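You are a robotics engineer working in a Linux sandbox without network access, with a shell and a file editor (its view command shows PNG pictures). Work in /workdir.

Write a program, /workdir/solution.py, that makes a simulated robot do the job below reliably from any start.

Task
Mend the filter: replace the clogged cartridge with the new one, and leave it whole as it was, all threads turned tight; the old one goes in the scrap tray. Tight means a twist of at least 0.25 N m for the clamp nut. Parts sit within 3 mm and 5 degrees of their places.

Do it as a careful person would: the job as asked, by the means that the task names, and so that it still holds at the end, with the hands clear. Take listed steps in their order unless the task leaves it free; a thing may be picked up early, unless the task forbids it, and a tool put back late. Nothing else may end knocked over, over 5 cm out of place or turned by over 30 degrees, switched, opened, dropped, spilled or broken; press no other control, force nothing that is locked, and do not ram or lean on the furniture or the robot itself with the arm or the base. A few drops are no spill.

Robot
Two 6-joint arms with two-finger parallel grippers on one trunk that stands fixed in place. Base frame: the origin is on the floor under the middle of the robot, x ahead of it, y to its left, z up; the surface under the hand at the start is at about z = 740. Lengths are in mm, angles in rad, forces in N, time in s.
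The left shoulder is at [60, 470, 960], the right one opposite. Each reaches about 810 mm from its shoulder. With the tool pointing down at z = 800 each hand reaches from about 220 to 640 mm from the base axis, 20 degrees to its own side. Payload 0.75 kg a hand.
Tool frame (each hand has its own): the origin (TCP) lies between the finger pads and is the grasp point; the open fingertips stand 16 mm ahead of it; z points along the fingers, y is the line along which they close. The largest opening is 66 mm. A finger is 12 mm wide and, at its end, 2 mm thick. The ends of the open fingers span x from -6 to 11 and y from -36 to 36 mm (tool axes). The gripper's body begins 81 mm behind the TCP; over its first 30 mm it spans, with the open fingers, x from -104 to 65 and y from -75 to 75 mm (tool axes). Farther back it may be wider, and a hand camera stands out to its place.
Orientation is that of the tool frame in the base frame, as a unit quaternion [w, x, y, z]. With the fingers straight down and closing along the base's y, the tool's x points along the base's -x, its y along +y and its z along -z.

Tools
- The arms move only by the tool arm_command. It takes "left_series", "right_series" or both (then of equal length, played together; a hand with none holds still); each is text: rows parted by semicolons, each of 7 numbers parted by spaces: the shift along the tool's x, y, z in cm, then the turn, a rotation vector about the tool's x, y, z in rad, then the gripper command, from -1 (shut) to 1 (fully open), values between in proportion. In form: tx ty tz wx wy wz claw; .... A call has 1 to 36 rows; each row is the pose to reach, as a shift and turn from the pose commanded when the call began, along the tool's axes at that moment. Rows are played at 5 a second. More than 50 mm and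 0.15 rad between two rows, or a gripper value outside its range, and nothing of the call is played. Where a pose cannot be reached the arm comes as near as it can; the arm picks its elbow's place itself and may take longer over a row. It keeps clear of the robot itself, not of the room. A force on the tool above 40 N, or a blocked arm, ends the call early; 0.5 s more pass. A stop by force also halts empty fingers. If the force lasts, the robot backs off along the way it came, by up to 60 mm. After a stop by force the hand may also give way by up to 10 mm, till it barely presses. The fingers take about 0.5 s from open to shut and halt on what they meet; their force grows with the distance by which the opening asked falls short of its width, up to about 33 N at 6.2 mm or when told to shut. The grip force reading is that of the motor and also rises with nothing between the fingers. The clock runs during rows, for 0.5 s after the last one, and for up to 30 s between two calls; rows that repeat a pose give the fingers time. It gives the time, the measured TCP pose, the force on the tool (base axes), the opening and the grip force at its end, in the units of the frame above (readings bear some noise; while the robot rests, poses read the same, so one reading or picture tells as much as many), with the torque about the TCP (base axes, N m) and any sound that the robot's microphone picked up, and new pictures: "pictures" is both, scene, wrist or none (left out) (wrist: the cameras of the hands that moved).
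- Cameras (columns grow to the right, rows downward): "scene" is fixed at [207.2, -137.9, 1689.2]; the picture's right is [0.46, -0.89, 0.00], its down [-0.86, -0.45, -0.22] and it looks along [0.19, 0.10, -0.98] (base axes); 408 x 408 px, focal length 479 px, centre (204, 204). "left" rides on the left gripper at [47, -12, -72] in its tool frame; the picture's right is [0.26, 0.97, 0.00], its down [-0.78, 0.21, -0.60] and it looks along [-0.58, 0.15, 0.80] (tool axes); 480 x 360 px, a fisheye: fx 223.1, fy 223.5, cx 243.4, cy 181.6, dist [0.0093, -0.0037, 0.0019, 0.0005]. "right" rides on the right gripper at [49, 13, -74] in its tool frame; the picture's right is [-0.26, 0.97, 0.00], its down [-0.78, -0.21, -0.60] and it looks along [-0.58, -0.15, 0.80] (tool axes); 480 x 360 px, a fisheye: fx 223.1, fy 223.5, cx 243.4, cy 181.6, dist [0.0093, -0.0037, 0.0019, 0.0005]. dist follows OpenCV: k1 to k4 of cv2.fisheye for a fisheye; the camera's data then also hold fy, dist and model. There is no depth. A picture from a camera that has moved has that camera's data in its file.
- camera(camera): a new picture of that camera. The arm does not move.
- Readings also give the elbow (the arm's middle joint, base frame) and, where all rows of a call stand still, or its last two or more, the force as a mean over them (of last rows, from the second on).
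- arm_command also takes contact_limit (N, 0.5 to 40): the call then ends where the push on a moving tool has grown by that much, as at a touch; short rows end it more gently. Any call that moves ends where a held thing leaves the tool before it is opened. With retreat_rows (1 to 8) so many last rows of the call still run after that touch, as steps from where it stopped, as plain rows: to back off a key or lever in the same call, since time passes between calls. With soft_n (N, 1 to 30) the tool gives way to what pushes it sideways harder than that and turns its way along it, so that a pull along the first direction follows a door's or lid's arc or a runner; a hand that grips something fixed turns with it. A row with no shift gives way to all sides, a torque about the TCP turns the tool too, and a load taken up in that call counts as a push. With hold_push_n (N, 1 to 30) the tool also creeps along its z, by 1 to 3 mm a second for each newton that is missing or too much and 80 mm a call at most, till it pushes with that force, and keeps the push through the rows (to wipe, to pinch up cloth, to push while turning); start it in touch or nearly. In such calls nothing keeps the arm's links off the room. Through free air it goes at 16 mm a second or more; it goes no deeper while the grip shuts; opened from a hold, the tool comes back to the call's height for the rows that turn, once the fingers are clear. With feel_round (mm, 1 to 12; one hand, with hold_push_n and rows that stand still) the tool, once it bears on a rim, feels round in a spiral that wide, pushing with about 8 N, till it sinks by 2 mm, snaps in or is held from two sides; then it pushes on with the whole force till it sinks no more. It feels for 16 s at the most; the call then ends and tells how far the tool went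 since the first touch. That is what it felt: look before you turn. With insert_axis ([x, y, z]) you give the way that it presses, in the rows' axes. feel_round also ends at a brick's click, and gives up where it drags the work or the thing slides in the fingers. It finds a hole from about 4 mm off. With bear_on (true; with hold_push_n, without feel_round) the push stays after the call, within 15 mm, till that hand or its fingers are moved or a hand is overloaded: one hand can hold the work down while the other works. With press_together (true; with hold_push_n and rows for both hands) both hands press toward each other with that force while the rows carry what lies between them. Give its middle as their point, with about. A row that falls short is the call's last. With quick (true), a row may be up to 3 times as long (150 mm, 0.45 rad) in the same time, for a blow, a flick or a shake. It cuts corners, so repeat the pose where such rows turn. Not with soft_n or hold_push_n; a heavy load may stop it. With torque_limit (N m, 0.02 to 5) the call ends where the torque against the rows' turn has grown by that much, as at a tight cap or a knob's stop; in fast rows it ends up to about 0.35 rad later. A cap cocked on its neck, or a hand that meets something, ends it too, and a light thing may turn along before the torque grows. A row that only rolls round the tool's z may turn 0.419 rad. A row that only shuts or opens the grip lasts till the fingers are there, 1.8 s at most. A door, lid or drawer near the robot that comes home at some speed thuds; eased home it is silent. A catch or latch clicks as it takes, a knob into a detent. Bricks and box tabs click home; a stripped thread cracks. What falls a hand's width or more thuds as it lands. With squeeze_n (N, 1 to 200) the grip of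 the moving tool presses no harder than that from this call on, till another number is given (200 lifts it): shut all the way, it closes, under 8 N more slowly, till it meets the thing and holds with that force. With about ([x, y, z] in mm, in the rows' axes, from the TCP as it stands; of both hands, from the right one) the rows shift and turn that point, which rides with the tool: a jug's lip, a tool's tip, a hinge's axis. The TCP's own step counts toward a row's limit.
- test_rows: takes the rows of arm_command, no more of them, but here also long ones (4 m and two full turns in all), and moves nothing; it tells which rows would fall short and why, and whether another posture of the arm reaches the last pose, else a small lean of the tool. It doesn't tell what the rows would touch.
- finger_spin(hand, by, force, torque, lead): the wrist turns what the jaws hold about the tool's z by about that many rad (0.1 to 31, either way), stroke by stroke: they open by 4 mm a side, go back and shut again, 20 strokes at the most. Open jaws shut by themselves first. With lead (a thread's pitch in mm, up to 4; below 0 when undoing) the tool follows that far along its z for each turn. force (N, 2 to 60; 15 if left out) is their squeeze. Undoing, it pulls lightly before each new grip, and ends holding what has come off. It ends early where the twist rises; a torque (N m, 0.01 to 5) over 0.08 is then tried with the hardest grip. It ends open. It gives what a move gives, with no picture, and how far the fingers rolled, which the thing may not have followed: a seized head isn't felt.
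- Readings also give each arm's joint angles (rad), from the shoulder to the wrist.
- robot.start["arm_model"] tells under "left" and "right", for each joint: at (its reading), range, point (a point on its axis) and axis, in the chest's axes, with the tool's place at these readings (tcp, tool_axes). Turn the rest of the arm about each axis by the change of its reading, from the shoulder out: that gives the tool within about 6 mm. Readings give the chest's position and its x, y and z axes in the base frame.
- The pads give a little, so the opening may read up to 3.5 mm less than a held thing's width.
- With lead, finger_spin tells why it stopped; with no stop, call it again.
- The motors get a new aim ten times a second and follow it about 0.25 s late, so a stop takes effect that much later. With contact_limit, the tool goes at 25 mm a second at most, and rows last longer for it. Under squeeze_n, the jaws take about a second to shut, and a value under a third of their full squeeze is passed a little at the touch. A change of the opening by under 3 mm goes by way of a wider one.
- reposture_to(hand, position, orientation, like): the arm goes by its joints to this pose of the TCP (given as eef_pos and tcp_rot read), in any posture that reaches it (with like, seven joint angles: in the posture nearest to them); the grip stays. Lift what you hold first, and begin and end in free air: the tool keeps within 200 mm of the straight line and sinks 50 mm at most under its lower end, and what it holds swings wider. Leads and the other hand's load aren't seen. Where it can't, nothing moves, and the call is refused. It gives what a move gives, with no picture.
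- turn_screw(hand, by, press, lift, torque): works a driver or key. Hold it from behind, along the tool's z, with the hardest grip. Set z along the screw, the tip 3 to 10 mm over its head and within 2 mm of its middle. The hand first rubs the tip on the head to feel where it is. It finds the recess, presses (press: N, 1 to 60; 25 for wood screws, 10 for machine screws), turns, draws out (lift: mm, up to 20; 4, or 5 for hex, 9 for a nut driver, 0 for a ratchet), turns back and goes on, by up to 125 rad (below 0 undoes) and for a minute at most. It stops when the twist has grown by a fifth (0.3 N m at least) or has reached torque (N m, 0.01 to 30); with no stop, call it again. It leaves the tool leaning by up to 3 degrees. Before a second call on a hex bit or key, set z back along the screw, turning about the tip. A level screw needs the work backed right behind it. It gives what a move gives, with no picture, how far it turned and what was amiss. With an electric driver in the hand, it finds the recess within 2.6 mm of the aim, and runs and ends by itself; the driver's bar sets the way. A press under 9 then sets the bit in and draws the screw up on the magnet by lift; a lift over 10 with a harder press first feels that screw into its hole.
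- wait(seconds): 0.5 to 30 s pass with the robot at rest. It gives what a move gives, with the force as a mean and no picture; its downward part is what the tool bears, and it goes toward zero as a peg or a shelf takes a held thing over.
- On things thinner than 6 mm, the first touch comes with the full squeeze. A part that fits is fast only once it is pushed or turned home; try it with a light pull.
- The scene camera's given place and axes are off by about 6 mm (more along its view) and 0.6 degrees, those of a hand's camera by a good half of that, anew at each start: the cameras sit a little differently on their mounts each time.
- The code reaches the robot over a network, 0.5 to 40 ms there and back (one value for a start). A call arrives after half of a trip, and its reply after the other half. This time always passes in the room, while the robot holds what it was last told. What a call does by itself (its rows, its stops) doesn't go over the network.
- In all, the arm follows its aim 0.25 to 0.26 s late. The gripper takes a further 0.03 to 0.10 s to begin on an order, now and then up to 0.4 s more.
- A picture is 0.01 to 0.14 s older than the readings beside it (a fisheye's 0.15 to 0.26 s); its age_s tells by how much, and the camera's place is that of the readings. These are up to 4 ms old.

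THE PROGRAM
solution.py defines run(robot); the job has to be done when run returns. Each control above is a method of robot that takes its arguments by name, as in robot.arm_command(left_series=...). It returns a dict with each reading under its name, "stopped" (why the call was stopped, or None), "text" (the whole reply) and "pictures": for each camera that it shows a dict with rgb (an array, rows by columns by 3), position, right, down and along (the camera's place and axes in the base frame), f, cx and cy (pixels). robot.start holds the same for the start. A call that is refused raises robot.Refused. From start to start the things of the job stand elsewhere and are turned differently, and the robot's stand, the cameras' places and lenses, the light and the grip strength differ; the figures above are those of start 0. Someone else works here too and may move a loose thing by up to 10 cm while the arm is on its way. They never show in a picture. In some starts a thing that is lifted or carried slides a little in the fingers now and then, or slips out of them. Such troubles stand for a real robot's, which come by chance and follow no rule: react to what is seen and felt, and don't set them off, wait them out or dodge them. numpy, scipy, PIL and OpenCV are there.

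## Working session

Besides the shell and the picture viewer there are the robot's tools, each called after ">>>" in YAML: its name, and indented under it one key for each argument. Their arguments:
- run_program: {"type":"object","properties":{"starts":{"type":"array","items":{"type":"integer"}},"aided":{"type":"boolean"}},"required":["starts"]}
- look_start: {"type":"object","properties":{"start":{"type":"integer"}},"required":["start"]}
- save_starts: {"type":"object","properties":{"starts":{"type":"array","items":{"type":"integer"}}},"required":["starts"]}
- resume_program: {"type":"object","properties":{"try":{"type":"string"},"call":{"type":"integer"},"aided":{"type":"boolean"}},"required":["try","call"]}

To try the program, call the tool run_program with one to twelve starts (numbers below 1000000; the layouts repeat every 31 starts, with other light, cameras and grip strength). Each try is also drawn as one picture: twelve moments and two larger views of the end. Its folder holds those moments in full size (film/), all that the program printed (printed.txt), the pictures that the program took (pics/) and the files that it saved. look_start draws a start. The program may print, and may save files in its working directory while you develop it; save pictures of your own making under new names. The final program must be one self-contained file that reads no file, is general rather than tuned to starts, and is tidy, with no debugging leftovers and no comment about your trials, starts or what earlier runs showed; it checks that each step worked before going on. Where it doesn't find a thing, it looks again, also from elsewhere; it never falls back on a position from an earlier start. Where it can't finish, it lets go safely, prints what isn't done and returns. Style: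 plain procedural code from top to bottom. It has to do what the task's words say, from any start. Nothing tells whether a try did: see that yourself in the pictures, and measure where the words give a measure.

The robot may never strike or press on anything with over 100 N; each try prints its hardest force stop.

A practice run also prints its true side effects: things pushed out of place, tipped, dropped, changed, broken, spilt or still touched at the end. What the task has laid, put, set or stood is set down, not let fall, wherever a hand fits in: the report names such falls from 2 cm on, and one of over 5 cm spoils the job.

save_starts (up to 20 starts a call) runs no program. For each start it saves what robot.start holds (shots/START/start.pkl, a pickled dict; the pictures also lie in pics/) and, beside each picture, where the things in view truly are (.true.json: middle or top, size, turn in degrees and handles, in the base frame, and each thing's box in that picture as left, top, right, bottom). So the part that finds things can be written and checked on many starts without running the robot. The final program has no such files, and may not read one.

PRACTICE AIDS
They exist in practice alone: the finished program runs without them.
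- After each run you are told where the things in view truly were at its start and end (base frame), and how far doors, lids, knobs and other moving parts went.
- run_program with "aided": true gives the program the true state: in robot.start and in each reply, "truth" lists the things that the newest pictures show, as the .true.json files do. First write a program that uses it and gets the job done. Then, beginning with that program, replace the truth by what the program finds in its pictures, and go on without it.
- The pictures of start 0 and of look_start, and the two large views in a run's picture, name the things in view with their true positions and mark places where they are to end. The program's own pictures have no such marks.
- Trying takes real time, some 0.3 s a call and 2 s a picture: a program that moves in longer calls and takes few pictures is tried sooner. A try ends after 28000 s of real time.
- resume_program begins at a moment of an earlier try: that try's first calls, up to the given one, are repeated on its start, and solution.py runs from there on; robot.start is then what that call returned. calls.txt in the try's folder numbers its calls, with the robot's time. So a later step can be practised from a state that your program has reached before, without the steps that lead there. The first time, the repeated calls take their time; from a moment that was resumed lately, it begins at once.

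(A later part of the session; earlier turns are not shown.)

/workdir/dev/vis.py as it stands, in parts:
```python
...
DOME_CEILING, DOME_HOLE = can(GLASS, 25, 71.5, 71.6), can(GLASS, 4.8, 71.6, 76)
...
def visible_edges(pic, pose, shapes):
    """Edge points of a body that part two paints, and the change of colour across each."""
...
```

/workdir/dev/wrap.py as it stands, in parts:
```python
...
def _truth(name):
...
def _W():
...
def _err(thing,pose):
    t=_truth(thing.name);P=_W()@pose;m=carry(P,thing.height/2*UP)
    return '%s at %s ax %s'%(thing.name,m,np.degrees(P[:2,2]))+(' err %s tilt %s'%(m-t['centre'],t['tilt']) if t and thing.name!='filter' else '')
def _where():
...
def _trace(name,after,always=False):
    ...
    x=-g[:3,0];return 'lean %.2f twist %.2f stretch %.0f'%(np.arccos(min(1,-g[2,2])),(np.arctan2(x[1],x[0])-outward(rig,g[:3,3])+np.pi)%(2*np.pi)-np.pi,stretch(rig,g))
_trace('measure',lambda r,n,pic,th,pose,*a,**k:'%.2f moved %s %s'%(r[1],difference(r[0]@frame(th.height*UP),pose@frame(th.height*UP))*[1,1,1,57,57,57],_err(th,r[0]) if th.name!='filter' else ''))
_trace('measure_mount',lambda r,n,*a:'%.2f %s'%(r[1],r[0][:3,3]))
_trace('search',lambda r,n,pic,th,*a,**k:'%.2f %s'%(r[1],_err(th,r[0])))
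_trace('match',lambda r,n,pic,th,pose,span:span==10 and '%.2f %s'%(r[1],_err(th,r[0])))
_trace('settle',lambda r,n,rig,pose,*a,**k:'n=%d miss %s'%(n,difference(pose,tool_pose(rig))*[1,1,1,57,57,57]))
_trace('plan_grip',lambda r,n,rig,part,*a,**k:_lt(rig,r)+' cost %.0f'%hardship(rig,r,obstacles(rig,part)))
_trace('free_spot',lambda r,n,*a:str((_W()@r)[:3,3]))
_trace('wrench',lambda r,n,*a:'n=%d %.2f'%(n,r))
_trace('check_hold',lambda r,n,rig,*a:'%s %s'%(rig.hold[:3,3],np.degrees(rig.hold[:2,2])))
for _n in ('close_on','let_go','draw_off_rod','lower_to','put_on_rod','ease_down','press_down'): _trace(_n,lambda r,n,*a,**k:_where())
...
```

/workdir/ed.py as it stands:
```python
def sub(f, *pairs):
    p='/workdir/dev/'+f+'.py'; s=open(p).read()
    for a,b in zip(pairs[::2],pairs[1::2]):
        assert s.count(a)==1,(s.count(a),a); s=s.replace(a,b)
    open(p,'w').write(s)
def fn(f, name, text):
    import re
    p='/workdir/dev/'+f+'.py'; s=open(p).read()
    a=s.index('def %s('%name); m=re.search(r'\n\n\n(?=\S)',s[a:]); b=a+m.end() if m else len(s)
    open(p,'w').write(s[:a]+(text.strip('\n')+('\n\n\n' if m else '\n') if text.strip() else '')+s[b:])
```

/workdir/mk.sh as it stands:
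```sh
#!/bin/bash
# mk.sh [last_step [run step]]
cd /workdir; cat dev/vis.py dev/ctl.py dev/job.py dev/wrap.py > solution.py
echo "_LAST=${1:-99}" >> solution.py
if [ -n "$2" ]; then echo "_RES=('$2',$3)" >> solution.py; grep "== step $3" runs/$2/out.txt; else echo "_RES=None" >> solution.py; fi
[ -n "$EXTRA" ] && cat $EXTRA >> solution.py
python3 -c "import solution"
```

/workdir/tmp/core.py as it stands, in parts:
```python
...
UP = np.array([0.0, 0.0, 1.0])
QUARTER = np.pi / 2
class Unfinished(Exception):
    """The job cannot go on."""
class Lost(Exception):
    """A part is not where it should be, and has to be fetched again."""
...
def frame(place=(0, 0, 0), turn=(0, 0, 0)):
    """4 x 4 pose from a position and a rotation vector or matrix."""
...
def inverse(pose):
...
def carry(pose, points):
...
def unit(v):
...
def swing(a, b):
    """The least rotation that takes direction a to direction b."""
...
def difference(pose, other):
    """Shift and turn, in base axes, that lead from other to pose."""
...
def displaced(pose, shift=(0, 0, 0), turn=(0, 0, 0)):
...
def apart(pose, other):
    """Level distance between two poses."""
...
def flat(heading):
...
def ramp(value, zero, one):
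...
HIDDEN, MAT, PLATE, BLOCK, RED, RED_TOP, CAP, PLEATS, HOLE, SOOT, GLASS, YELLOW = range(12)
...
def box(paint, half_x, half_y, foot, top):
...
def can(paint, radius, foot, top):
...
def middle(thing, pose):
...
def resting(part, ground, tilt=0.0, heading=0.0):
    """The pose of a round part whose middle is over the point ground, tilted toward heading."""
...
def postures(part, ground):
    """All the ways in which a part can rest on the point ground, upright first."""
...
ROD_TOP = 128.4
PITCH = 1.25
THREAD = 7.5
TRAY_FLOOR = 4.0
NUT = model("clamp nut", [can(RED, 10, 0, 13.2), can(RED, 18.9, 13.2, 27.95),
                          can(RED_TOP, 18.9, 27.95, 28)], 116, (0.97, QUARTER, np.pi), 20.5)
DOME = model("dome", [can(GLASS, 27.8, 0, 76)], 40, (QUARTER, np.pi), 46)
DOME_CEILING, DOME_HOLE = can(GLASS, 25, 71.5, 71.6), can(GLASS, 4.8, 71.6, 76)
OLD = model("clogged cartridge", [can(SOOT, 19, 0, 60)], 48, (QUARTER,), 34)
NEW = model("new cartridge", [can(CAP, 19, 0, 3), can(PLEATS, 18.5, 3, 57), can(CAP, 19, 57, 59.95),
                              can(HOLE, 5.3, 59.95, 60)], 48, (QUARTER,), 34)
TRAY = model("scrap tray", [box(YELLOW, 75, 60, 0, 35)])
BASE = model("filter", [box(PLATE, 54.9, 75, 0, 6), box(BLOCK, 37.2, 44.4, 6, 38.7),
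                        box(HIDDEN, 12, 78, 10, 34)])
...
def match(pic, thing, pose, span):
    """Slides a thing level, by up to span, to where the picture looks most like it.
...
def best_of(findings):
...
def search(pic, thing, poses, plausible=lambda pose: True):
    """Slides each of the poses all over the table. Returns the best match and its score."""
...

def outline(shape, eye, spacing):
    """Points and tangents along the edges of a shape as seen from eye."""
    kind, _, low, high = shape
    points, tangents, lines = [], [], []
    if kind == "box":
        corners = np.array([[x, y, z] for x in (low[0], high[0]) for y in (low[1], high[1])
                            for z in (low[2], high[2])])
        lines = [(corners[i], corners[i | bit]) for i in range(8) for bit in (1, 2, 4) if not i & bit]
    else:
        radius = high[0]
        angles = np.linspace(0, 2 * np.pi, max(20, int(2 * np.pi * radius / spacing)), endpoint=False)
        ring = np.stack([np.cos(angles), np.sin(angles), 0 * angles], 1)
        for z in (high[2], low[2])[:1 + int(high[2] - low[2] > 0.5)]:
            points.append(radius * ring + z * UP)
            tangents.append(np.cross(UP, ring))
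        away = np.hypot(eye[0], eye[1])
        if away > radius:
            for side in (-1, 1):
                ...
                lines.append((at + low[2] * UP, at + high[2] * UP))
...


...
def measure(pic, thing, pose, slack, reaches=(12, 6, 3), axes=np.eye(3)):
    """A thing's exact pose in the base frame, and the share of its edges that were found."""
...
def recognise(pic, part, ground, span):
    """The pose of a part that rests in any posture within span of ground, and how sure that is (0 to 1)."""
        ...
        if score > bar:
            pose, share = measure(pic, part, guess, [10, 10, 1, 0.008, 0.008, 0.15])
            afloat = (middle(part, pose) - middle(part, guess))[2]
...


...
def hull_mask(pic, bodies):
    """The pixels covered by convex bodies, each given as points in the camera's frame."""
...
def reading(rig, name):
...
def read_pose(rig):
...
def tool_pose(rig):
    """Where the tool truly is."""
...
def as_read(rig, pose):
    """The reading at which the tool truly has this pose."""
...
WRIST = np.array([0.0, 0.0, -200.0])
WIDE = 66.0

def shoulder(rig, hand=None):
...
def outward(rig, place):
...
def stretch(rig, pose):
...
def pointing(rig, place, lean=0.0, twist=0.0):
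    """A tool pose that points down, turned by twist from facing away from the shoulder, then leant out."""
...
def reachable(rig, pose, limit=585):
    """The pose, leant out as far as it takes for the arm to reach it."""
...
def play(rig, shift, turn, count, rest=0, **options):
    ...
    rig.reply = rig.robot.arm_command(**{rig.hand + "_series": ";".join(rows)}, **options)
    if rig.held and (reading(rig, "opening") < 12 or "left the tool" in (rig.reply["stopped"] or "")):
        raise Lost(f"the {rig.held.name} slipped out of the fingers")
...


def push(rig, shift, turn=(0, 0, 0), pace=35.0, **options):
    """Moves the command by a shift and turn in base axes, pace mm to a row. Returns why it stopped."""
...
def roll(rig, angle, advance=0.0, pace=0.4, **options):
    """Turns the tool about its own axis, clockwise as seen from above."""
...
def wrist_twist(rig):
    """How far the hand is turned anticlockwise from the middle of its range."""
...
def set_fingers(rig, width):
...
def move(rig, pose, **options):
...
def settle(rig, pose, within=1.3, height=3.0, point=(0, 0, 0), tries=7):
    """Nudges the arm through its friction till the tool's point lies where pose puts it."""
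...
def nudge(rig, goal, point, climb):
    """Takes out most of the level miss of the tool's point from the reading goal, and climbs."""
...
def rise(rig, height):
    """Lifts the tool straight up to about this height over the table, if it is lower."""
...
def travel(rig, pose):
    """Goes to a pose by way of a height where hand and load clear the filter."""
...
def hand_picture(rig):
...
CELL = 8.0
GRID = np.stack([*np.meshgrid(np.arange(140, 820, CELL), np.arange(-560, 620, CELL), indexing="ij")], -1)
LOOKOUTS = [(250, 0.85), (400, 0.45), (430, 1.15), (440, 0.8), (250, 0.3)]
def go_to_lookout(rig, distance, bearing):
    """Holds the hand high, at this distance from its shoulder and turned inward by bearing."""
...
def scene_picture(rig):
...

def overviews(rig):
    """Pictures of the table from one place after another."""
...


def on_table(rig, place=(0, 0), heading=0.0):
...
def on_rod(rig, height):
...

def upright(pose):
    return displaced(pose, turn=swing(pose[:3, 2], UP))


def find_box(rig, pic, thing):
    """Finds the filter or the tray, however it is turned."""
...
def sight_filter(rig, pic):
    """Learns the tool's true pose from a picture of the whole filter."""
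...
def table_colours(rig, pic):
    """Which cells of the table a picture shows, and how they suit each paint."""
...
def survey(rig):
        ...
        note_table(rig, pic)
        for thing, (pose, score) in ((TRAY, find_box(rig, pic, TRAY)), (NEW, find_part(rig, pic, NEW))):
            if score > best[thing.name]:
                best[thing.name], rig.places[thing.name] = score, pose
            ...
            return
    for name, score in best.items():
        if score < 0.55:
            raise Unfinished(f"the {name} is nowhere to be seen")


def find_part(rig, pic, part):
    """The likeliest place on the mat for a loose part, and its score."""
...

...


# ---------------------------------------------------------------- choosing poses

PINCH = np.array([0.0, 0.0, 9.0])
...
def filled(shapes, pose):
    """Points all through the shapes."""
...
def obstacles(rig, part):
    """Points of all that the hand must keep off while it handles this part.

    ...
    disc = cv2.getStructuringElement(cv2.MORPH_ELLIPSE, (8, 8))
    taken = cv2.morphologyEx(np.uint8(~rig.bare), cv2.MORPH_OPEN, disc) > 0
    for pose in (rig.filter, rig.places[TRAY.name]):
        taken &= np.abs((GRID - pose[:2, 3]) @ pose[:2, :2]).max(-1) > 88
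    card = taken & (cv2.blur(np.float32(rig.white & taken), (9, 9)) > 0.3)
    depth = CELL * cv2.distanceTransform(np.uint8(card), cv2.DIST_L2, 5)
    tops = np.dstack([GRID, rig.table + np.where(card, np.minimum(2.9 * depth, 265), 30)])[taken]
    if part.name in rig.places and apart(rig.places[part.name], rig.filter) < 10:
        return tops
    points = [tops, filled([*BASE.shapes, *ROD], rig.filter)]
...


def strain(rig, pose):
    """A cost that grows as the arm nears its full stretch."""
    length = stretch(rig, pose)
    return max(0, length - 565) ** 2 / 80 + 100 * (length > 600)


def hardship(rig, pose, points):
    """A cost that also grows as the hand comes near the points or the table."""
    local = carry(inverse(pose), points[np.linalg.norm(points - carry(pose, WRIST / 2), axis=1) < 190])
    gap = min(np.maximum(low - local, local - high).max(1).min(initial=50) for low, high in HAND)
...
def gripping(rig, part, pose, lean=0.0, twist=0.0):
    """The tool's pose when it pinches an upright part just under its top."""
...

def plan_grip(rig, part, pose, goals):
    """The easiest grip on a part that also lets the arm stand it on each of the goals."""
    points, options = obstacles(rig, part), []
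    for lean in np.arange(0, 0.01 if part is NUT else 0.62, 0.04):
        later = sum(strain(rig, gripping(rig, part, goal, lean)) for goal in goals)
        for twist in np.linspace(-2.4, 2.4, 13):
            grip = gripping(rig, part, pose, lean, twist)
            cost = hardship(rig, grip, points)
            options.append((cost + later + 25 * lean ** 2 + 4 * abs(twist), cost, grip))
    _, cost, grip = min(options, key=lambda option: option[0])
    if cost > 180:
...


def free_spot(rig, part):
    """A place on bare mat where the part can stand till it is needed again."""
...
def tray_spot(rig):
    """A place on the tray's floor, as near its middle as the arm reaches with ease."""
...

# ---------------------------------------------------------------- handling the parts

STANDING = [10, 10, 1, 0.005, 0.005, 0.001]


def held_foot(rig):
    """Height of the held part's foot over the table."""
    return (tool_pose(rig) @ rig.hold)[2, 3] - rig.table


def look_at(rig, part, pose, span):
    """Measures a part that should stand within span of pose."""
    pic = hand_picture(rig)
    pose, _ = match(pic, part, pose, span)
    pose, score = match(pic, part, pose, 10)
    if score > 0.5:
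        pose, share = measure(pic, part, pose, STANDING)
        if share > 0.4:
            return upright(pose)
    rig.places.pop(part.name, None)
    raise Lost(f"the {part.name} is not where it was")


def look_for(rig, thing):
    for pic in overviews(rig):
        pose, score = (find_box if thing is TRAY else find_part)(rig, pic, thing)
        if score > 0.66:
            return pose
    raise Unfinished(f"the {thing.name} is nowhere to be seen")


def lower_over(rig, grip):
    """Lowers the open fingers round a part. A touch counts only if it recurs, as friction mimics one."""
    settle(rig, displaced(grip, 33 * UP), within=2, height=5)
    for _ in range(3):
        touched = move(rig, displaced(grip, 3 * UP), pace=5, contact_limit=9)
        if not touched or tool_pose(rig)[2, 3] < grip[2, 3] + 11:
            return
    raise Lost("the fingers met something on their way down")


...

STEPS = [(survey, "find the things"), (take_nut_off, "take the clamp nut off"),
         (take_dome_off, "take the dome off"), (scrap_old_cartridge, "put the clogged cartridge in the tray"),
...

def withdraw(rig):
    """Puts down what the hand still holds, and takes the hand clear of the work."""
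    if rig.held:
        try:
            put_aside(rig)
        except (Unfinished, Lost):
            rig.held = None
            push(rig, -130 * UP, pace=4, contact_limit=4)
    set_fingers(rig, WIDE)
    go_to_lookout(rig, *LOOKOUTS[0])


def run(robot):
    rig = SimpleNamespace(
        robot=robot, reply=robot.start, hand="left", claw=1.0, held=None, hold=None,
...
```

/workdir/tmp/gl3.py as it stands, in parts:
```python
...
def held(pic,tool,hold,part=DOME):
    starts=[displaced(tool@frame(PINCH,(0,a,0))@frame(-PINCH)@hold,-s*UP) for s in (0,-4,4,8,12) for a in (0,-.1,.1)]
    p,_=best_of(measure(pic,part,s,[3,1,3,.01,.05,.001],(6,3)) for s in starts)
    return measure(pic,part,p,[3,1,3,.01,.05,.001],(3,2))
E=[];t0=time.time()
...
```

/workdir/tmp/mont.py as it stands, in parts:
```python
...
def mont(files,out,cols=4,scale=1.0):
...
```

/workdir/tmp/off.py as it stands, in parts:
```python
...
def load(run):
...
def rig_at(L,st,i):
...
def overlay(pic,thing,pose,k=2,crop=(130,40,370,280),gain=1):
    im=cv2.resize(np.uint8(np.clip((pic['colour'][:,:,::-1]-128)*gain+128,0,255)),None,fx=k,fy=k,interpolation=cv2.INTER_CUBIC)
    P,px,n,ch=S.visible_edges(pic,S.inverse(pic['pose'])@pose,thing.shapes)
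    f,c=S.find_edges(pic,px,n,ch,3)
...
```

```bash
cd /workdir; cat > tmp/t4.py <<'E'
from off import *
from core import *
ims=[]
for r,i in (('015_start1',171),('015_start1',177),('017_start64',196),('017_start64',201),('017_start67',196),('017_start32',151)):
    L,st=load(r);rig,pic,W,tr=rig_at(L,st,i)
    part,nm=(OLD,'clogged cartridge') if i==151 else (DOME,'filter dome')
    P=frame(carry(inverse(W),tr[nm]['centre'])-[0,0,part.height/2])
    M,sc=match(pic,part,P,10);Q,sh=measure(pic,part,P,[10,10,1,.008,.008,.1],(3,2));Q2,sh2=measure(pic,part,M,[10,10,1,.008,.008,.1])
    print(r,i,'%.2f'%sc,difference(M,P)[:3],'%.2f'%sh,difference(Q,P)[:3],'%.2f'%sh2,difference(Q2,P)[:3])
    ims.append(overlay(pic,part,Q,gain=2,crop=(130,10,370,250)))
mont(ims,'tmp/a.png',3,1)
E
python3 tmp/t4.py
```

```text
015_start1 171 0.79 [-3.3  0.   0. ] 0.45 [-0.64  0.27  0.39] 0.44 [-0.6   0.32  0.29]
015_start1 177 0.67 [-6.83  0.    0.  ] 0.65 [-0.12 -0.02  0.36] 0.48 [-0.41 -0.21 -0.02]
017_start64 196 0.77 [-3.31  0.    0.  ] 0.40 [0.62 0.34 0.48] 0.41 [0.64 0.35 0.48]
017_start64 201 0.63 [-3.64  3.18  0.  ] 0.52 [1.22 0.16 0.12] 0.29 [-1.53  0.69  0.24]
017_start67 196 0.72 [-6.65 -3.18  0.  ] 0.63 [ 0.01 -0.27 -0.27] 0.23 [-3.64 -2.08  0.29]
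017_start32 151 0.59 [ 10.36 -11.41   0.  ] 1.00 [ 0.72 -0.63 -0.86] 0.28 [  6.85 -10.81  -0.13]
```

View /workdir/tmp/a.png

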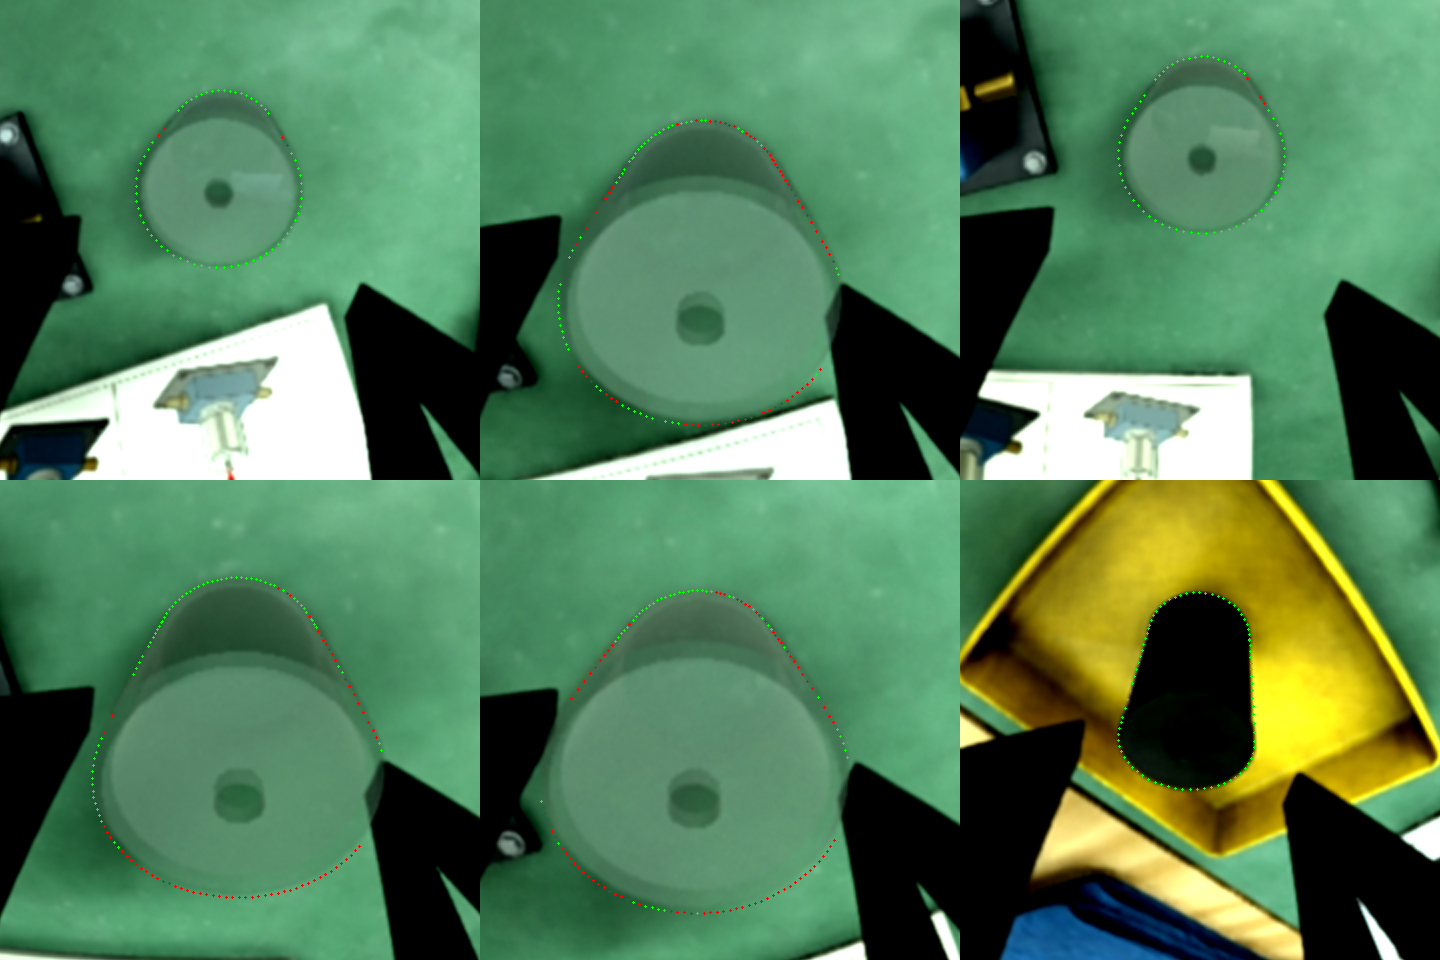

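```bash
cd /workdir; cat > tmp/e4.py <<'E'
import sys; sys.path.insert(0,'/workdir')
from ed import *
fn('vis','dome_edges','''
def dome_edges(pic, pose, shapes):
    """Edge points of the see-through dome: it greys what is behind it, and its lid is a little brighter."""
    eye, edges = inverse(pose)[:3, 3], []
    for shape in (*shapes, DOME_CEILING, DOME_HOLE):
        points, pixels, normals, change = visible_edges(pic, pose, [shape])
        inward = np.sign(change[:, :1])
        behind = pic["colour"][tuple(np.round(pixels[:, ::-1]).astype(int).T)]
        light = behind.mean(1, keepdims=True)
        change = np.clip(light, 105, 150) - behind
        if shape is DOME_CEILING:
            near = np.sum((eye - points)[:, :2] * points[:, :2], 1, keepdims=True) > 0
            change = np.where(near, 22, change + 10)
        elif shape is DOME_HOLE:
            change = np.full_like(change, -22)
        plain = np.linalg.norm(change, axis=1) > 10
        edges.append([values[plain] for values in (points, pixels, normals, inward * change)])
    return [np.concatenate(values) for values in zip(*edges)]
''')
E
python3 tmp/e4.py; sed -i 's/S.visible_edges(pic,S.inverse/(S.dome_edges if thing is S.DOME else S.visible_edges)(pic,S.inverse/' tmp/off.py; sed -i 's/,(6,3)) for s in starts/,(6,3),s[:3,:3]) for s in starts/; s/.001\],(3,2))$/.001],(3,2),p[:3,:3])/; s/sh<.6/sh<.5/' tmp/gl3.py; python3 tmp/gl3.py; python3 tmp/t6.py
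```

```text
014_start0 240 [-1.03  0.93  1.8  -2.07  0.67]
71 [-0.46  0.3   0.63 -0.14  0.72] [0.51 0.51 0.67 0.54 0.04] 0.20642973671496753
017_start62 198 [-2.1  -0.6   0.64  0.32  0.84  0.  ]
[-0.29  0.07  0.48  0.19  0.77  0.  ] [0.68 0.71 0.39 0.09 0.05 0.  ]
[-0.36  0.17  0.93  0.22  0.78  1.  ] [0.32 0.35 0.29 0.08 0.06 0.  ]
runs/015_start36 175 filter dome table [-2.47  0.59  0.06  0.27  0.19  0.  ]
runs/017_start32 151 clogged cartridge table [ 21.79 -30.15 -10.92  90.03   0.19   0.  ]
runs/017_start32 192 filter dome table [111.27 -46.77  -9.67  90.06   0.14   0.  ]
runs/017_start37 160 new cartridge table [-23.44  -8.66 -10.97  90.04   0.09   0.  ]
runs/017_start64 201 filter dome table [207.09 -47.96 -10.2   90.02   0.18   0.  ]
('new cartridge', 'table') 48 [-0.77 -0.32 -0.28  2.07  0.74  0.01] [ 3.46  1.46  1.58 12.83  0.15  0.03] min 0.09 nullmax 0.18
('new cartridge', 'rod') 23 [-0.04  0.11  0.39  0.26  0.87  0.19] [0.43 0.31 0.4  0.14 0.04 0.03] min 0.80 nullmax 0.27
('filter dome', 'table') 46 [ 6.62 -1.97 -0.15  4.16  0.56  0.  ] [34.03  9.71  2.12 18.31  0.14  0.  ] min 0.14 nullmax 0.00
('filter dome', 'rod') 23 [-0.34  0.17  0.94  0.22  0.78  0.05] [0.32 0.37 0.3  0.08 0.06 0.01] min 0.64 nullmax 0.09
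('clamp nut', 'table') 50 [-0.36 -0.15  0.03  0.13  0.9   0.  ] [0.59 0.79 0.37 0.1  0.05 0.  ] min 0.73 nullmax 0.00
('clamp nut', 'rod') 23 [ 0.2   0.1  -0.02  0.34  0.99  0.44] [0.13 0.15 0.25 0.15 0.01 0.03] min 0.96 nullmax 0.48
('clogged cartridge', 'table') 12 [ 1.64 -2.91 -0.5   7.66  0.58  0.  ] [ 6.09  8.26  3.17 24.83  0.12  0.  ] min 0.19 nullmax 0.00
0.5166459954701937
```

```bash
cd /workdir; cat > tmp/e5.py <<'E'
import sys; sys.path.insert(0,'/workdir')
from ed import *
sub('vis','can(GLASS, 27.8, 0, 76)','can(GLASS, 28, 0, 76)','can(GLASS, 25, 71.5','can(GLASS, 25.2, 71.5',
'guess, [10, 10, 1, 0.008, 0.008, 0.15])','guess, RESTING)',
'''def outline(''','''RESTING = [10, 10, 1, 0.008, 0.008, 0.15]


def outline(''')
sub('ctl','reading(rig, "opening") < 12 or "left the tool" in (rig.reply["stopped"] or "")):',
 '''reading(rig, "opening") < 2 * rig.held.radius - 7
                     or "left the tool" in (rig.reply["stopped"] or "")):''',
 'WIDE = 66.0','FULL_STRETCH = 606.0\nWIDE = 66.0')
p='/workdir/dev/job.py';s=open(p).read()
a=s.index('def find_part(');b=s.index('# ---------------------------------------------------------------- choosing poses')
s=s[:a]+'''def find_part(rig, pic, part, poses, refuted=()):
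    """The likeliest place near the mat for a loose part in one of the poses, and its score."""
    near_mat = cv2.blur(np.float32(rig.bare | fixtures(rig)), (13, 13)) > 0.4

    def plausible(pose):
        place = middle(part, pose)[:2]
        return (near_mat.flat[np.abs(GRID - place).sum(-1).argmin()]
                and all(np.linalg.norm(place - other[:2]) > 35 for other in (rig.filter[:3, 3], *refuted)))
    return search(pic, part, poses, plausible)


def within(pose, shape, places, margin=0.0):
    """Which places lie over a level box."""
    return (np.abs((places[..., :2] - pose[:2, 3]) @ pose[:2, :2]) < shape[3][:2] + margin).all(-1)


def over_tray(rig, places, margin=0.0):
    return TRAY.name in rig.places and within(rig.places[TRAY.name], TRAY.shapes[0], places, margin)


def fixtures(rig):
    """The cells of the table that filter and tray take up."""
    return within(rig.filter, BASE.shapes[0], GRID, 20) | over_tray(rig, GRID, 20)


def ground(rig, place):
    """The point under a place on which a loose part would rest."""
    plate = BASE.shapes[0]
    height = plate[3][2] * within(rig.filter, plate, place) + TRAY_FLOOR * over_tray(rig, place)
    return np.array([*place[:2], rig.table + height])


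def seat_gap(rig, part):
    """How far over its seat a part is seen to sit on the rod (inf if it is not on the rod)."""
    pic = hand_picture(rig)
    pose, share = best_of(measure(pic, part, on_rod(rig, part.seat + gap), [1, 1, 5, 0.02, 0.02, 0.001], (5, 3, 2))
                          for gap in (0, 4, 8, 12, 16))
    top = frame(carry(pose, part.height * UP))
    return pose[2, 3] - rig.table - part.seat if share > 0.5 and apart(top, rig.filter) < 6 else np.inf


def view(rig, place):
    """Brings the hand camera to bear on a place."""
    pose = reachable(rig, pointing(rig, place), 610) @ frame(-70 * UP)
    travel(rig, reachable(rig, pose @ frame(max(0, rig.table + 175 - pose[2, 3]) / pose[2, 2] * UP)))


def look_for(rig, part):
    """Searches the rod and then the table for a part, and checks each find from close by."""
    view(rig, carry(rig.filter, (part.seat + part.height) * UP))
    gap, refuted = seat_gap(rig, part), []
    if gap < np.inf:
        return on_rod(rig, part.seat + gap)
    for pic in overviews(rig, from_here=True):
        for _ in range(2):
            pose, score = find_part(rig, pic, part, postures(part, rig.table * UP), refuted)
            if score < 0.58:
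                break
            place = middle(part, pose)
            view(rig, place)
            pose, sureness = recognise(hand_picture(rig), part, ground(rig, place), 50)
            if sureness > 0.3:
                return pose
            refuted.append(place)
    raise Unfinished(f"the {part.name} is nowhere to be seen")


def look_for_tray(rig):
    for pic in overviews(rig):
        pose, score = find_box(rig, pic, TRAY)
        if score > 0.62:
            return pose
    raise Unfinished("the scrap tray is nowhere to be seen")


def look_at(rig, part, pose):
    """Finds out anew where and how a part rests, for someone may have moved it."""
    pic = hand_picture(rig)
    for span in (20, 110):
        seen, sureness = recognise(pic, part, ground(rig, middle(part, pose)), span)
        if sureness > 0.3:
            return seen
    raise Lost(f"the {part.name} is not where it was")


def look_again(rig, part, pose):
    """Measures a part that should be just about at pose."""
    pic = hand_picture(rig)
    pose, share = best_of(measure(pic, part, start, RESTING) for start in (pose, match(pic, part, pose, 10)[0]))
    if share < 0.45:
        raise Lost(f"the {part.name} is not where it was")
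    return pose


'''+s[b:]
open(p,'w').write(s)
fn('job','overviews','''
def overviews(rig, from_here=False):
    """Pictures of the table from one place after another."""
    if from_here:
        yield hand_picture(rig)
    for number, lookout in enumerate(LOOKOUTS):
        go_to_lookout(rig, *lookout)
        yield hand_picture(rig)
        if number in (0, len(LOOKOUTS) - 1):
            go_to_lookout(rig, *lookout)
            yield scene_picture(rig)
''')
sub('job','''        for thing, (pose, score) in ((TRAY, find_box(rig, pic, TRAY)), (NEW, find_part(rig, pic, NEW))):''',
'''        for thing, (pose, score) in ((TRAY, find_box(rig, pic, TRAY)),
                                     (NEW, find_part(rig, pic, NEW, [on_table(rig)]))):''',
'''    for name, score in best.items():
        if score < 0.55:
            raise Unfinished(f"the {name} is nowhere to be seen")''',
'''    if best[TRAY.name] < 0.55:
        raise Unfinished("the scrap tray is nowhere to be seen")
    if best[NEW.name] < 0.7:
        rig.places[NEW.name] = look_for(rig, NEW)''',
'''disc) > 0
    for pose in (rig.filter, rig.places[TRAY.name]):
        taken &= np.abs((GRID - pose[:2, 3]) @ pose[:2, :2]).max(-1) > 88
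''','''disc).astype(bool) & ~fixtures(rig)
''',
'''    if part.name in rig.places and apart(rig.places[part.name], rig.filter) < 10:
        return tops''','''    if is_on_rod(rig, part):
        return tops''',
'''def upright(pose):
    return displaced(pose, turn=swing(pose[:3, 2], UP))''','''def is_on_rod(rig, part):
    return part.name in rig.places and apart(rig.places[part.name], rig.filter) < 10


def is_upright(pose):
    return pose[2, 2] > 0.95''')
fn('job','strain','''
def strain(rig, pose):
    """A cost that grows as the arm nears its full stretch, or hand and forearm a straight line."""
    arm = carry(pose, WRIST) - shoulder(rig)
    length = np.linalg.norm(arm)
    slope = np.arccos(min(1, length / FULL_STRETCH)) - np.arcsin(arm[2] / length)
    bend = -pose[:3, 2] @ (np.sin(slope) * unit(arm * [1, 1, 0]) + np.cos(slope) * UP)
    return max(0, length - 565) ** 2 / 80 + 100 * (length > 600) + 60 * ramp(bend, 0.25, 0.05)
''')
fn('job','placing','''
def placing(rig, pose, twist=0.0):
    """The tool's pose that gives the held part the foot and axis of pose."""
    tool = pointing(rig, pose[:3, 3], twist=twist)
    tool = displaced(tool, turn=swing((tool @ rig.hold)[:3, 2], pose[:3, 2]))
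    return displaced(tool, pose[:3, 3] - (tool @ rig.hold)[:3, 3])


def tilt_left(grip, pose):
    """The least tilt, in whole quarter turns, at which a part so gripped can be put down."""
    x, _, z = pose[:3, 2] @ grip[:3, :3]
    return QUARTER * round((np.arctan2(-x, -z) - 0.07) / QUARTER)


def upright_grips(rig, part, pose, goals):
    """Grips on a standing part, each with a cost for its awkwardness here and at the goals."""
    for lean in np.arange(0, 0.7, 0.04):
        later = sum(strain(rig, gripping(rig, part, goal, lean)) for goal in goals) + 60 * (part is NUT and lean > 0)
        for twist in np.linspace(-2.4, 2.4, 13):
            yield gripping(rig, part, pose, lean, twist), later + 25 * lean ** 2 + 4 * abs(twist)


def toppled_grips(rig, part, pose):
    """Grips across a toppled part, each with a cost that is least if the part can be stood up with it."""
    out = flat(outward(rig, pose[:3, 3]))
    for spin in np.arange(24) * np.pi / 12:
        for lean in np.arange(100) * np.pi / 50:
            grip = pose @ frame(part.waist * UP, spin * UP) @ frame(turn=(0, lean, 0)) @ frame(-PINCH)
            facing = -unit(grip[:2, 0]) @ out[:2]
            if grip[2, 2] < -0.58 and facing > -0.3:
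                yield grip, 40 * (abs(tilt_left(grip, pose)) + abs(grip[2, 1]) + grip[2, 2]) - 5 * facing
''')
fn('job','plan_grip','''
def plan_grip(rig, part, pose, goals):
    points = obstacles(rig, part)
    grips = upright_grips(rig, part, pose, goals) if is_upright(pose) else toppled_grips(rig, part, pose)
    cost, _, grip = min(((hardship(rig, grip, points), extra, grip) for grip, extra in grips),
                        key=lambda option: option[0] + option[1])
    if cost > 180:
        raise Unfinished(f"the hand cannot get at the {part.name}")
    return grip
''')
fn('job','free_spot','''
def free_spot(rig, part, slanted):
    """A place on bare mat for the part, and the twist of the hand there.

    slanted: the hand needs room to lean far over, to either side."""
    room = CELL * cv2.distanceTransform(np.uint8(rig.bare), cv2.DIST_L2, 5)
    for thing in (NUT, DOME, OLD, NEW):
        if thing is not part and thing.name in rig.places:
            room = np.minimum(room, np.linalg.norm(GRID - rig.places[thing.name][:2, 3], axis=-1) - 45)
    twists, leans = ((-1.6, -1.1, 1.1, 1.6), (-0.7, 0.85)) if slanted else ((0,), (0,))
    points, options = obstacles(rig, part), []
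    for place, gap in zip(GRID[::2, ::2].reshape(-1, 2), room[::2, ::2].flat):
        spot = on_table(rig, place)
        if gap > 40 and 290 < stretch(rig, gripping(rig, part, spot)) < 590:
            for twist in twists:
                cost = sum(hardship(rig, gripping(rig, NUT if slanted else part, spot, lean, twist), points)
                           for lean in leans)
                options.append((cost + max(0, 95 - gap) ** 2 / 100 + apart(spot, rig.filter) / 20, spot[:3, 3], twist))
    if not options:
        raise Unfinished(f"there is no room to put the {part.name} down")
    return min(options, key=lambda option: option[0])[1:]
''')
s=open(p).read()
a=s.index('# ---------------------------------------------------------------- handling the parts')
s=s[:a]+'''# ---------------------------------------------------------------- handling the parts

def held_foot(rig):
    """Height of the held part's foot over the table."""
    return (tool_pose(rig) @ rig.hold)[2, 3] - rig.table


def lower_over(rig, grip):
    """Lowers the open fingers round a part. A touch counts only if it recurs, as friction mimics one."""
    settle(rig, displaced(grip, 33 * UP), within=2, height=5)
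    for _ in range(3):
        touched = move(rig, displaced(grip, 3 * UP), pace=5, contact_limit=9)
        if not touched or tool_pose(rig)[2, 3] < grip[2, 3] + 11:
            return
    raise Lost("the fingers met something on their way down")


def close_on(rig, part, pose):
    """Grips a part, and notes how it sits in the fingers. Should it slip out, they stop short of the rod."""
    tool = tool_pose(rig)
    if abs(set_fingers(rig, 2 * part.radius - 11) + 1 - 2 * part.radius) > 3.5:
        raise Lost(f"the fingers missed the {part.name}")
    seen = inverse(tool) @ pose
    axis = unit(seen[:3, 2] * [1, 0, 1])
    foot = carry(seen, part.waist * UP) * [1, 0, 1] - part.waist * axis
    rig.held, rig.hold = part, frame(foot, np.stack([np.cross([0, 1, 0], axis), [0, 1, 0], axis], 1))
    rig.places.pop(part.name, None)


def check_hold(rig):
    """Measures anew how the part sits in the fingers, as it may have slid. Returns the view past it."""
    pic, tool = hand_picture(rig), tool_pose(rig)
    starts = [displaced(tool @ frame(PINCH, (0, sway, 0)) @ frame(-PINCH) @ rig.hold, -slide * UP)
              for sway in (0, -0.1, 0.1) for slide in (0, 4, -4, 8, 12)]
    fits = [measure(pic, rig.held, start, [3, 1, 3, 0.01, 0.04, 0.001], (6, 3, 2), start[:3, :3]) for start in starts]
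    bar = max(0.5, 0.95 * best_of(fits)[1])
    rig.hold = next((inverse(tool) @ pose for pose, share in fits if share > bar), rig.hold)
    body = filled(rig.held.shapes, inverse(pic["pose"]) @ tool @ rig.hold)
    return dict(pic, fingers=pic["fingers"] | hull_mask(pic, [body]))


def pick_off_table(rig, part, goals):
    """Grips a loose part. If it had toppled, returns the tilt at which it can be put down."""
    for _ in range(5):
        planned = rig.places[part.name]
        grip = plan_grip(rig, part, planned, goals)
        travel(rig, displaced(grip @ frame(-25 * UP), 45 * UP))
        pose = rig.places[part.name] = look_at(rig, part, planned)
        if apart(pose, planned) < 15 and pose[:3, 2] @ planned[:3, 2] > 0.97:
            break
    else:
        raise Lost(f"the {part.name} does not stay in its place")

    def grip_for(seen):
        return frame(seen[:3, 3], swing(planned[:3, 2], seen[:3, 2])) @ frame(-planned[:3, 3]) @ grip
    lower_over(rig, grip_for(pose))
    pose = look_again(rig, part, pose)
    settle(rig, grip_for(pose), within=1.5)
    close_on(rig, part, pose)
    slanted = not is_upright(planned) or (part is NUT and grip[2, 2] > -0.9995)
    return tilt_left(grip, planned) if slanted else None


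def pick_off_rod(rig, part, goals):
    pose = rig.places[part.name]
    grip = plan_grip(rig, part, pose, [on_rod(rig, ROD_TOP + 8), *goals])
    travel(rig, displaced(grip, 55 * UP))
    lower_over(rig, grip)
    settle(rig, grip)
    close_on(rig, part, pose)


def draw_off_rod(rig):
    """Lifts the held part along the rod, in short stages so that it does not bind."""
    start, foot = tool_pose(rig), held_foot(rig)
    for _ in range(9):
        if held_foot(rig) > ROD_TOP + 8:
            return
        move(rig, reachable(rig, displaced(start, (held_foot(rig) + 26 - foot) * UP), 600), pace=10)
    if held_foot(rig) < ROD_TOP + 2:
        raise Unfinished(f"the {rig.held.name} does not come off the rod")


def lower_to(rig, pose, twist=0.0):
    """Lowers the held part till it bears. Returns how far over pose it has come to rest."""
    for limit in (4, 7):
        move(rig, reachable(rig, placing(rig, displaced(pose, -16 * UP), twist), 600), pace=4, contact_limit=limit)
        gap = held_foot(rig) + rig.table - pose[2, 3]
        if gap < 3:
            break
    return gap


def let_go(rig, width=WIDE):
    part, rig.held = rig.held, None
    rig.places[part.name] = tool_pose(rig) @ rig.hold
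    set_fingers(rig, width)
    move(rig, reachable(rig, displaced(tool_pose(rig) @ frame(-15 * UP), 35 * UP), 598), pace=12)


def set_down(rig, pose, twist=0.0, width=WIDE):
    """Puts the held part down in a pose close under it. Returns whether it came to bear there."""
    part = rig.held
    for height in (45, 16):
        settle(rig, reachable(rig, placing(rig, displaced(pose, height * UP), twist), 598), 4, 7, tries=3)
    if lower_to(rig, pose, twist) > 9:
        return False
    let_go(rig, width)
    rig.places[part.name] = displaced(pose, difference(rig.places[part.name], pose)[:3] * [1, 1, 0])
    return True


def put_aside(rig, tilt=None):
    """Parks the held part, upright or at the given tilt, on a spot that a last look shows to be bare."""
    part = rig.held
    for _ in range(6):
        spot, twist = free_spot(rig, part, tilt is not None)
        heading = outward(rig, spot) + twist
        pose = resting(part, spot, tilt or 0, heading)
        lookout = placing(rig, displaced(pose, 90 * UP)) if tilt is None else pointing(rig, spot + 175 * UP, 0, twist)
        travel(rig, displaced(lookout, 35 * flat(heading)))
        seen, suits = table_colours(rig, check_hold(rig))
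        near = np.linalg.norm(GRID - spot[:2], axis=-1) < 42
        if np.sum(near & seen & (suits[MAT] < 0.3)) < 3:
            move(rig, placing(rig, displaced(pose, 75 * UP), twist))
            if set_down(rig, pose, twist):
                return
        rig.bare &= ~near
    raise Unfinished(f"there is no room to put the {part.name} down")


def park(rig):
    part = rig.held
    put_aside(rig)
    rig.places[part.name] = look_at(rig, part, rig.places[part.name])


def put_in_tray(rig):
    """Stands the held cartridge in the tray, which is measured anew from close above."""
    for _ in range(6):
        planned = rig.places[TRAY.name]
        travel(rig, placing(rig, displaced(tray_spot(rig), 60 * UP)))
        pic = check_hold(rig)
        pose, score = best_of(match(pic, TRAY, displaced(planned, turn=a * UP), 110)
                              for a in np.linspace(-0.6, 0.6, 9))
        pose, share = measure(pic, TRAY, pose, RESTING, (20, 12, 6, 3))
        if score < 0.45 or share < 0.5:
            rig.places[TRAY.name] = look_for_tray(rig)
            continue
        rig.places[TRAY.name] = pose
        if apart(pose, planned) < 25 and set_down(rig, tray_spot(rig), width=52):
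            if not over_tray(rig, middle(OLD, look_again(rig, OLD, rig.places[OLD.name]))):
                raise Lost("the clogged cartridge is not in the tray")
            return
    raise Unfinished("the clogged cartridge cannot be stood in the tray")


def ease_down(rig, hole, depth):
    """Lowers the held part's foot to depth in small steps that keep its hole on the rod's line."""
    for _ in range(int(held_foot(rig) - depth + 9) // 3):
        nudge(rig, as_read(rig, placing(rig, on_rod(rig, held_foot(rig)))), hole, -3)
        if held_foot(rig) < depth:
            return True
    return False


def press_down(rig, turn=0.0, **options):
    push(rig, np.zeros(3), turn * UP, rest=2, insert_axis=list(-tool_pose(rig)[2, :3]), **options)


def put_on_rod(rig):
    """Lowers the held part over the rod. It feels for the rod's tip, and is twisted onto its seat."""
    part = rig.held
    hole_height = part.height - 3 if part is DOME else 0
    meets = ROD_TOP - hole_height
    entered = meets - (3 if part is NUT else 6)
    travel(rig, placing(rig, on_rod(rig, ROD_TOP + 26)))
    for _ in range(6):
        check_hold(rig)
        hole = carry(rig.hold, hole_height * UP)
        for height in (ROD_TOP + 7, 95, meets + 11) if part is DOME else (meets + 11,):
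            settle(rig, placing(rig, on_rod(rig, height)), 2, 4, hole)
        if not ease_down(rig, hole, entered):
            press_down(rig, hold_push_n=8, feel_round=4)
        if part is not NUT and held_foot(rig) < entered and lower_to(rig, on_rod(rig, part.seat)) > 2:
            for turn in (0.4, -0.4):
                press_down(rig, turn, hold_push_n=6, about=list(hole))
        check_hold(rig)
        if held_foot(rig) < (entered + 1 if part is NUT else part.seat + 6):
            return
        draw_off_rod(rig)
    raise Unfinished(f"the {part.name} does not go onto the rod")


def fit(rig):
    part = rig.held
    put_on_rod(rig)
    let_go(rig)
    if seat_gap(rig, part) > 3:
        raise Lost(f"the {part.name} is not on its seat")


def fetch(rig, part, goals):
    """Picks a part up, wherever it is. One that has toppled is first stood up on a free spot."""
    if part.name not in rig.places:
        rig.places[part.name] = look_for(rig, part)
    if is_on_rod(rig, part):
        if part is NUT:
            undo_nut(rig)
        else:
            pick_off_rod(rig, part, goals)
        draw_off_rod(rig)
        return
    for _ in range(6):
        tilt = pick_off_table(rig, part, goals)
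        if tilt is None:
            return
        put_aside(rig, tilt)
    raise Unfinished(f"the {part.name} cannot be stood up")


def transfer(rig, part, deliver, goals=()):
    """Fetches a part, with a grip that suits the goals, and delivers it; starts over if it gets lost."""
    for _ in range(8):
        try:
            fetch(rig, part, goals)
            deliver(rig)
            return
        except Lost as trouble:
            print(f"Trying again: {trouble}.")
            rig.held = None
            rig.places.pop(part.name, None)
            set_fingers(rig, WIDE)
            rise(rig, 180)
    raise Unfinished(f"the {part.name} keeps getting lost")


# ---------------------------------------------------------------- the thread

STROKE = 2.5
LEAD = PITCH * STROKE / np.pi
TIGHT = 0.25


def grip_nut(rig, twist, backed_off):
    """Swings the open hand round to twist and shuts it on the nut."""
    pose = on_rod(rig, NUT.seat + backed_off)
    roll(rig, wrist_twist(rig) - twist)
    settle(rig, gripping(rig, NUT, pose, twist=twist), height=3.5)
    close_on(rig, NUT, pose)


def loosen_grip(rig):
    rig.held = None
    set_fingers(rig, 52)


def resistance(rig):
    """The torque, in N m, against turning the tool clockwise."""
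    return -reading(rig, "torque") @ read_pose(rig)[:3, 2]


def undo_nut(rig):
    """Turns the nut off stroke by stroke, till a light pull lifts it."""
    backed_off = rig.places[NUT.name][2, 3] - rig.table - NUT.seat
    grip = gripping(rig, NUT, rig.places[NUT.name])
    travel(rig, displaced(grip, 45 * UP))
    lower_over(rig, grip)
    if backed_off < 0.3:
        sight_filter(rig, hand_picture(rig))
    for stroke in range(16):
        grip_nut(rig, -STROKE, backed_off)
        if backed_off < 0.5:
            roll(rig, -0.3, pace=0.1)
        if stroke or backed_off < THREAD - 1:
            roll(rig, wrist_twist(rig) - STROKE, -LEAD, torque_limit=0.3)
            backed_off = min(backed_off + LEAD, THREAD)
        if backed_off > THREAD - 1:
            foot = held_foot(rig)
            push(rig, 24 * UP, pace=5)
            if held_foot(rig) > foot + 4:
                return
            push(rig, -24 * UP, pace=8)
        loosen_grip(rig)
    raise Unfinished("the clamp nut does not come off")


def wrench(rig, friction):
    """Turns on in small steps till the nut resists firmly. Returns the twist that it took."""
    twists = [0.0, 0.0]
    for _ in range(40):
        roll(rig, 0.025)
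        twists.append(resistance(rig) - friction)
        if np.mean(twists[-3:]) > TIGHT + 0.17:
            break
    return np.convolve(twists, np.ones(3) / 3).max()


def screw_on(rig):
    """Sets the held nut on the rod and turns it down till it is tight on the dome."""
    put_on_rod(rig)
    loosen_grip(rig)
    backed_off, frictions = seat_gap(rig, NUT), []
    if backed_off > THREAD + 2.5:
        raise Lost("the clamp nut is not on its thread")
    for _ in range(18):
        grip_nut(rig, STROKE, backed_off)
        stopped = roll(rig, wrist_twist(rig) + STROKE, LEAD, 0.35 if backed_off > 2 else 0.18, torque_limit=TIGHT)
        backed_off = max(backed_off - LEAD, 0)
        frictions.append(resistance(rig))
        loosen_grip(rig)
        if stopped:
            grip_nut(rig, 0.5, backed_off)
            if wrench(rig, min(np.median(frictions), 0.3)) > TIGHT + 0.06:
                break
            loosen_grip(rig)
    else:
        raise Unfinished("the clamp nut does not get tight")
    let_go(rig)
    if seat_gap(rig, NUT) > 2:
        raise Lost("the clamp nut has jammed short of its seat")


# ---------------------------------------------------------------- the job

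def take_nut_off(rig):
    for part in (OLD, DOME, NUT):
        rig.places[part.name] = on_rod(rig, part.seat)
    transfer(rig, NUT, park)


def take_dome_off(rig):
    transfer(rig, DOME, park)


def scrap_old_cartridge(rig):
    try:
        transfer(rig, OLD, put_in_tray, [tray_spot(rig)])
    except Unfinished:
        if not (OLD.name in rig.places and over_tray(rig, middle(OLD, rig.places[OLD.name]), -15)):
            raise


def fit_new_cartridge(rig):
    transfer(rig, NEW, fit, [on_rod(rig, ROD_TOP + 12)])


def fit_dome(rig):
    transfer(rig, DOME, fit, [on_rod(rig, ROD_TOP + 12)])


def fit_nut(rig):
    transfer(rig, NUT, screw_on)


'''+s[s.index('STEPS = ['):]
open(p,'w').write(s)
fn('job','withdraw','''
def withdraw(rig):
    """Puts down what the hand still holds, and takes the hand clear of the work."""
    try:
        if rig.held and (held_foot(rig) > ROD_TOP or apart(tool_pose(rig) @ rig.hold, rig.filter) > 10):
            put_aside(rig)
    except (Unfinished, Lost) as trouble:
        print(f"Letting go on the spot: {trouble}.")
    if rig.held:
        depth, rig.held = held_foot(rig), None
        push(rig, -min(depth + 10, 170) * UP, pace=5, contact_limit=6)
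    set_fingers(rig, WIDE)
    go_to_lookout(rig, *LOOKOUTS[0])
''')
sub('wrap',"str((_W()@r)[:3,3]))","'%s twist %.1f'%(carry(_W(),r[0]),r[1]))",
"""_trace('measure',lambda r,n,pic,th,pose,*a,**k:'%.2f moved %s %s'%(r[1],difference(r[0]@frame(th.height*UP),pose@frame(th.height*UP))*[1,1,1,57,57,57],_err(th,r[0]) if th.name!='filter' else ''))""",
"""_trace('measure',lambda r,n,pic,th,pose,*a,**k:th.name in('filter','scrap tray') and '%.2f moved %s'%(r[1],difference(r[0]@frame(th.height*UP),pose@frame(th.height*UP))*[1,1,1,57,57,57]))
_trace('recognise',lambda r,n,pic,th,*a:'%.2f %s'%(r[1],_err(th,r[0])))
_trace('look_again',lambda r,n,rig,th,*a:_err(th,r))
_trace('seat_gap',lambda r,n,rig,th:'%.1f %s'%(r,(_truth(th.name) or {}).get('centre')))""",
"""_trace('match',lambda r,n,pic,th,pose,span:span==10 and '%.2f %s'%(r[1],_err(th,r[0])))
""","",
"'%s %s'%(rig.hold[:3,3],np.degrees(rig.hold[:2,2]))","'%s %s %s'%(rig.hold[:3,3],np.degrees(rig.hold[:2,2]),_err(rig.held,tool_pose(rig)@rig.hold))",
"ax %s'%(thing.name,m,np.degrees(P[:2,2]))","tilt %.0f hd %.0f'%(thing.name,m,np.degrees(np.arccos(np.clip(P[2,2],-1,1))),np.degrees(np.arctan2(P[1,2],P[0,2])))")
E
python3 tmp/e5.py && ./mk.sh && python3 -m pyflakes tmp/core.py 2>&1 | head
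```

```text
python3.13: No module named pyflakes
```

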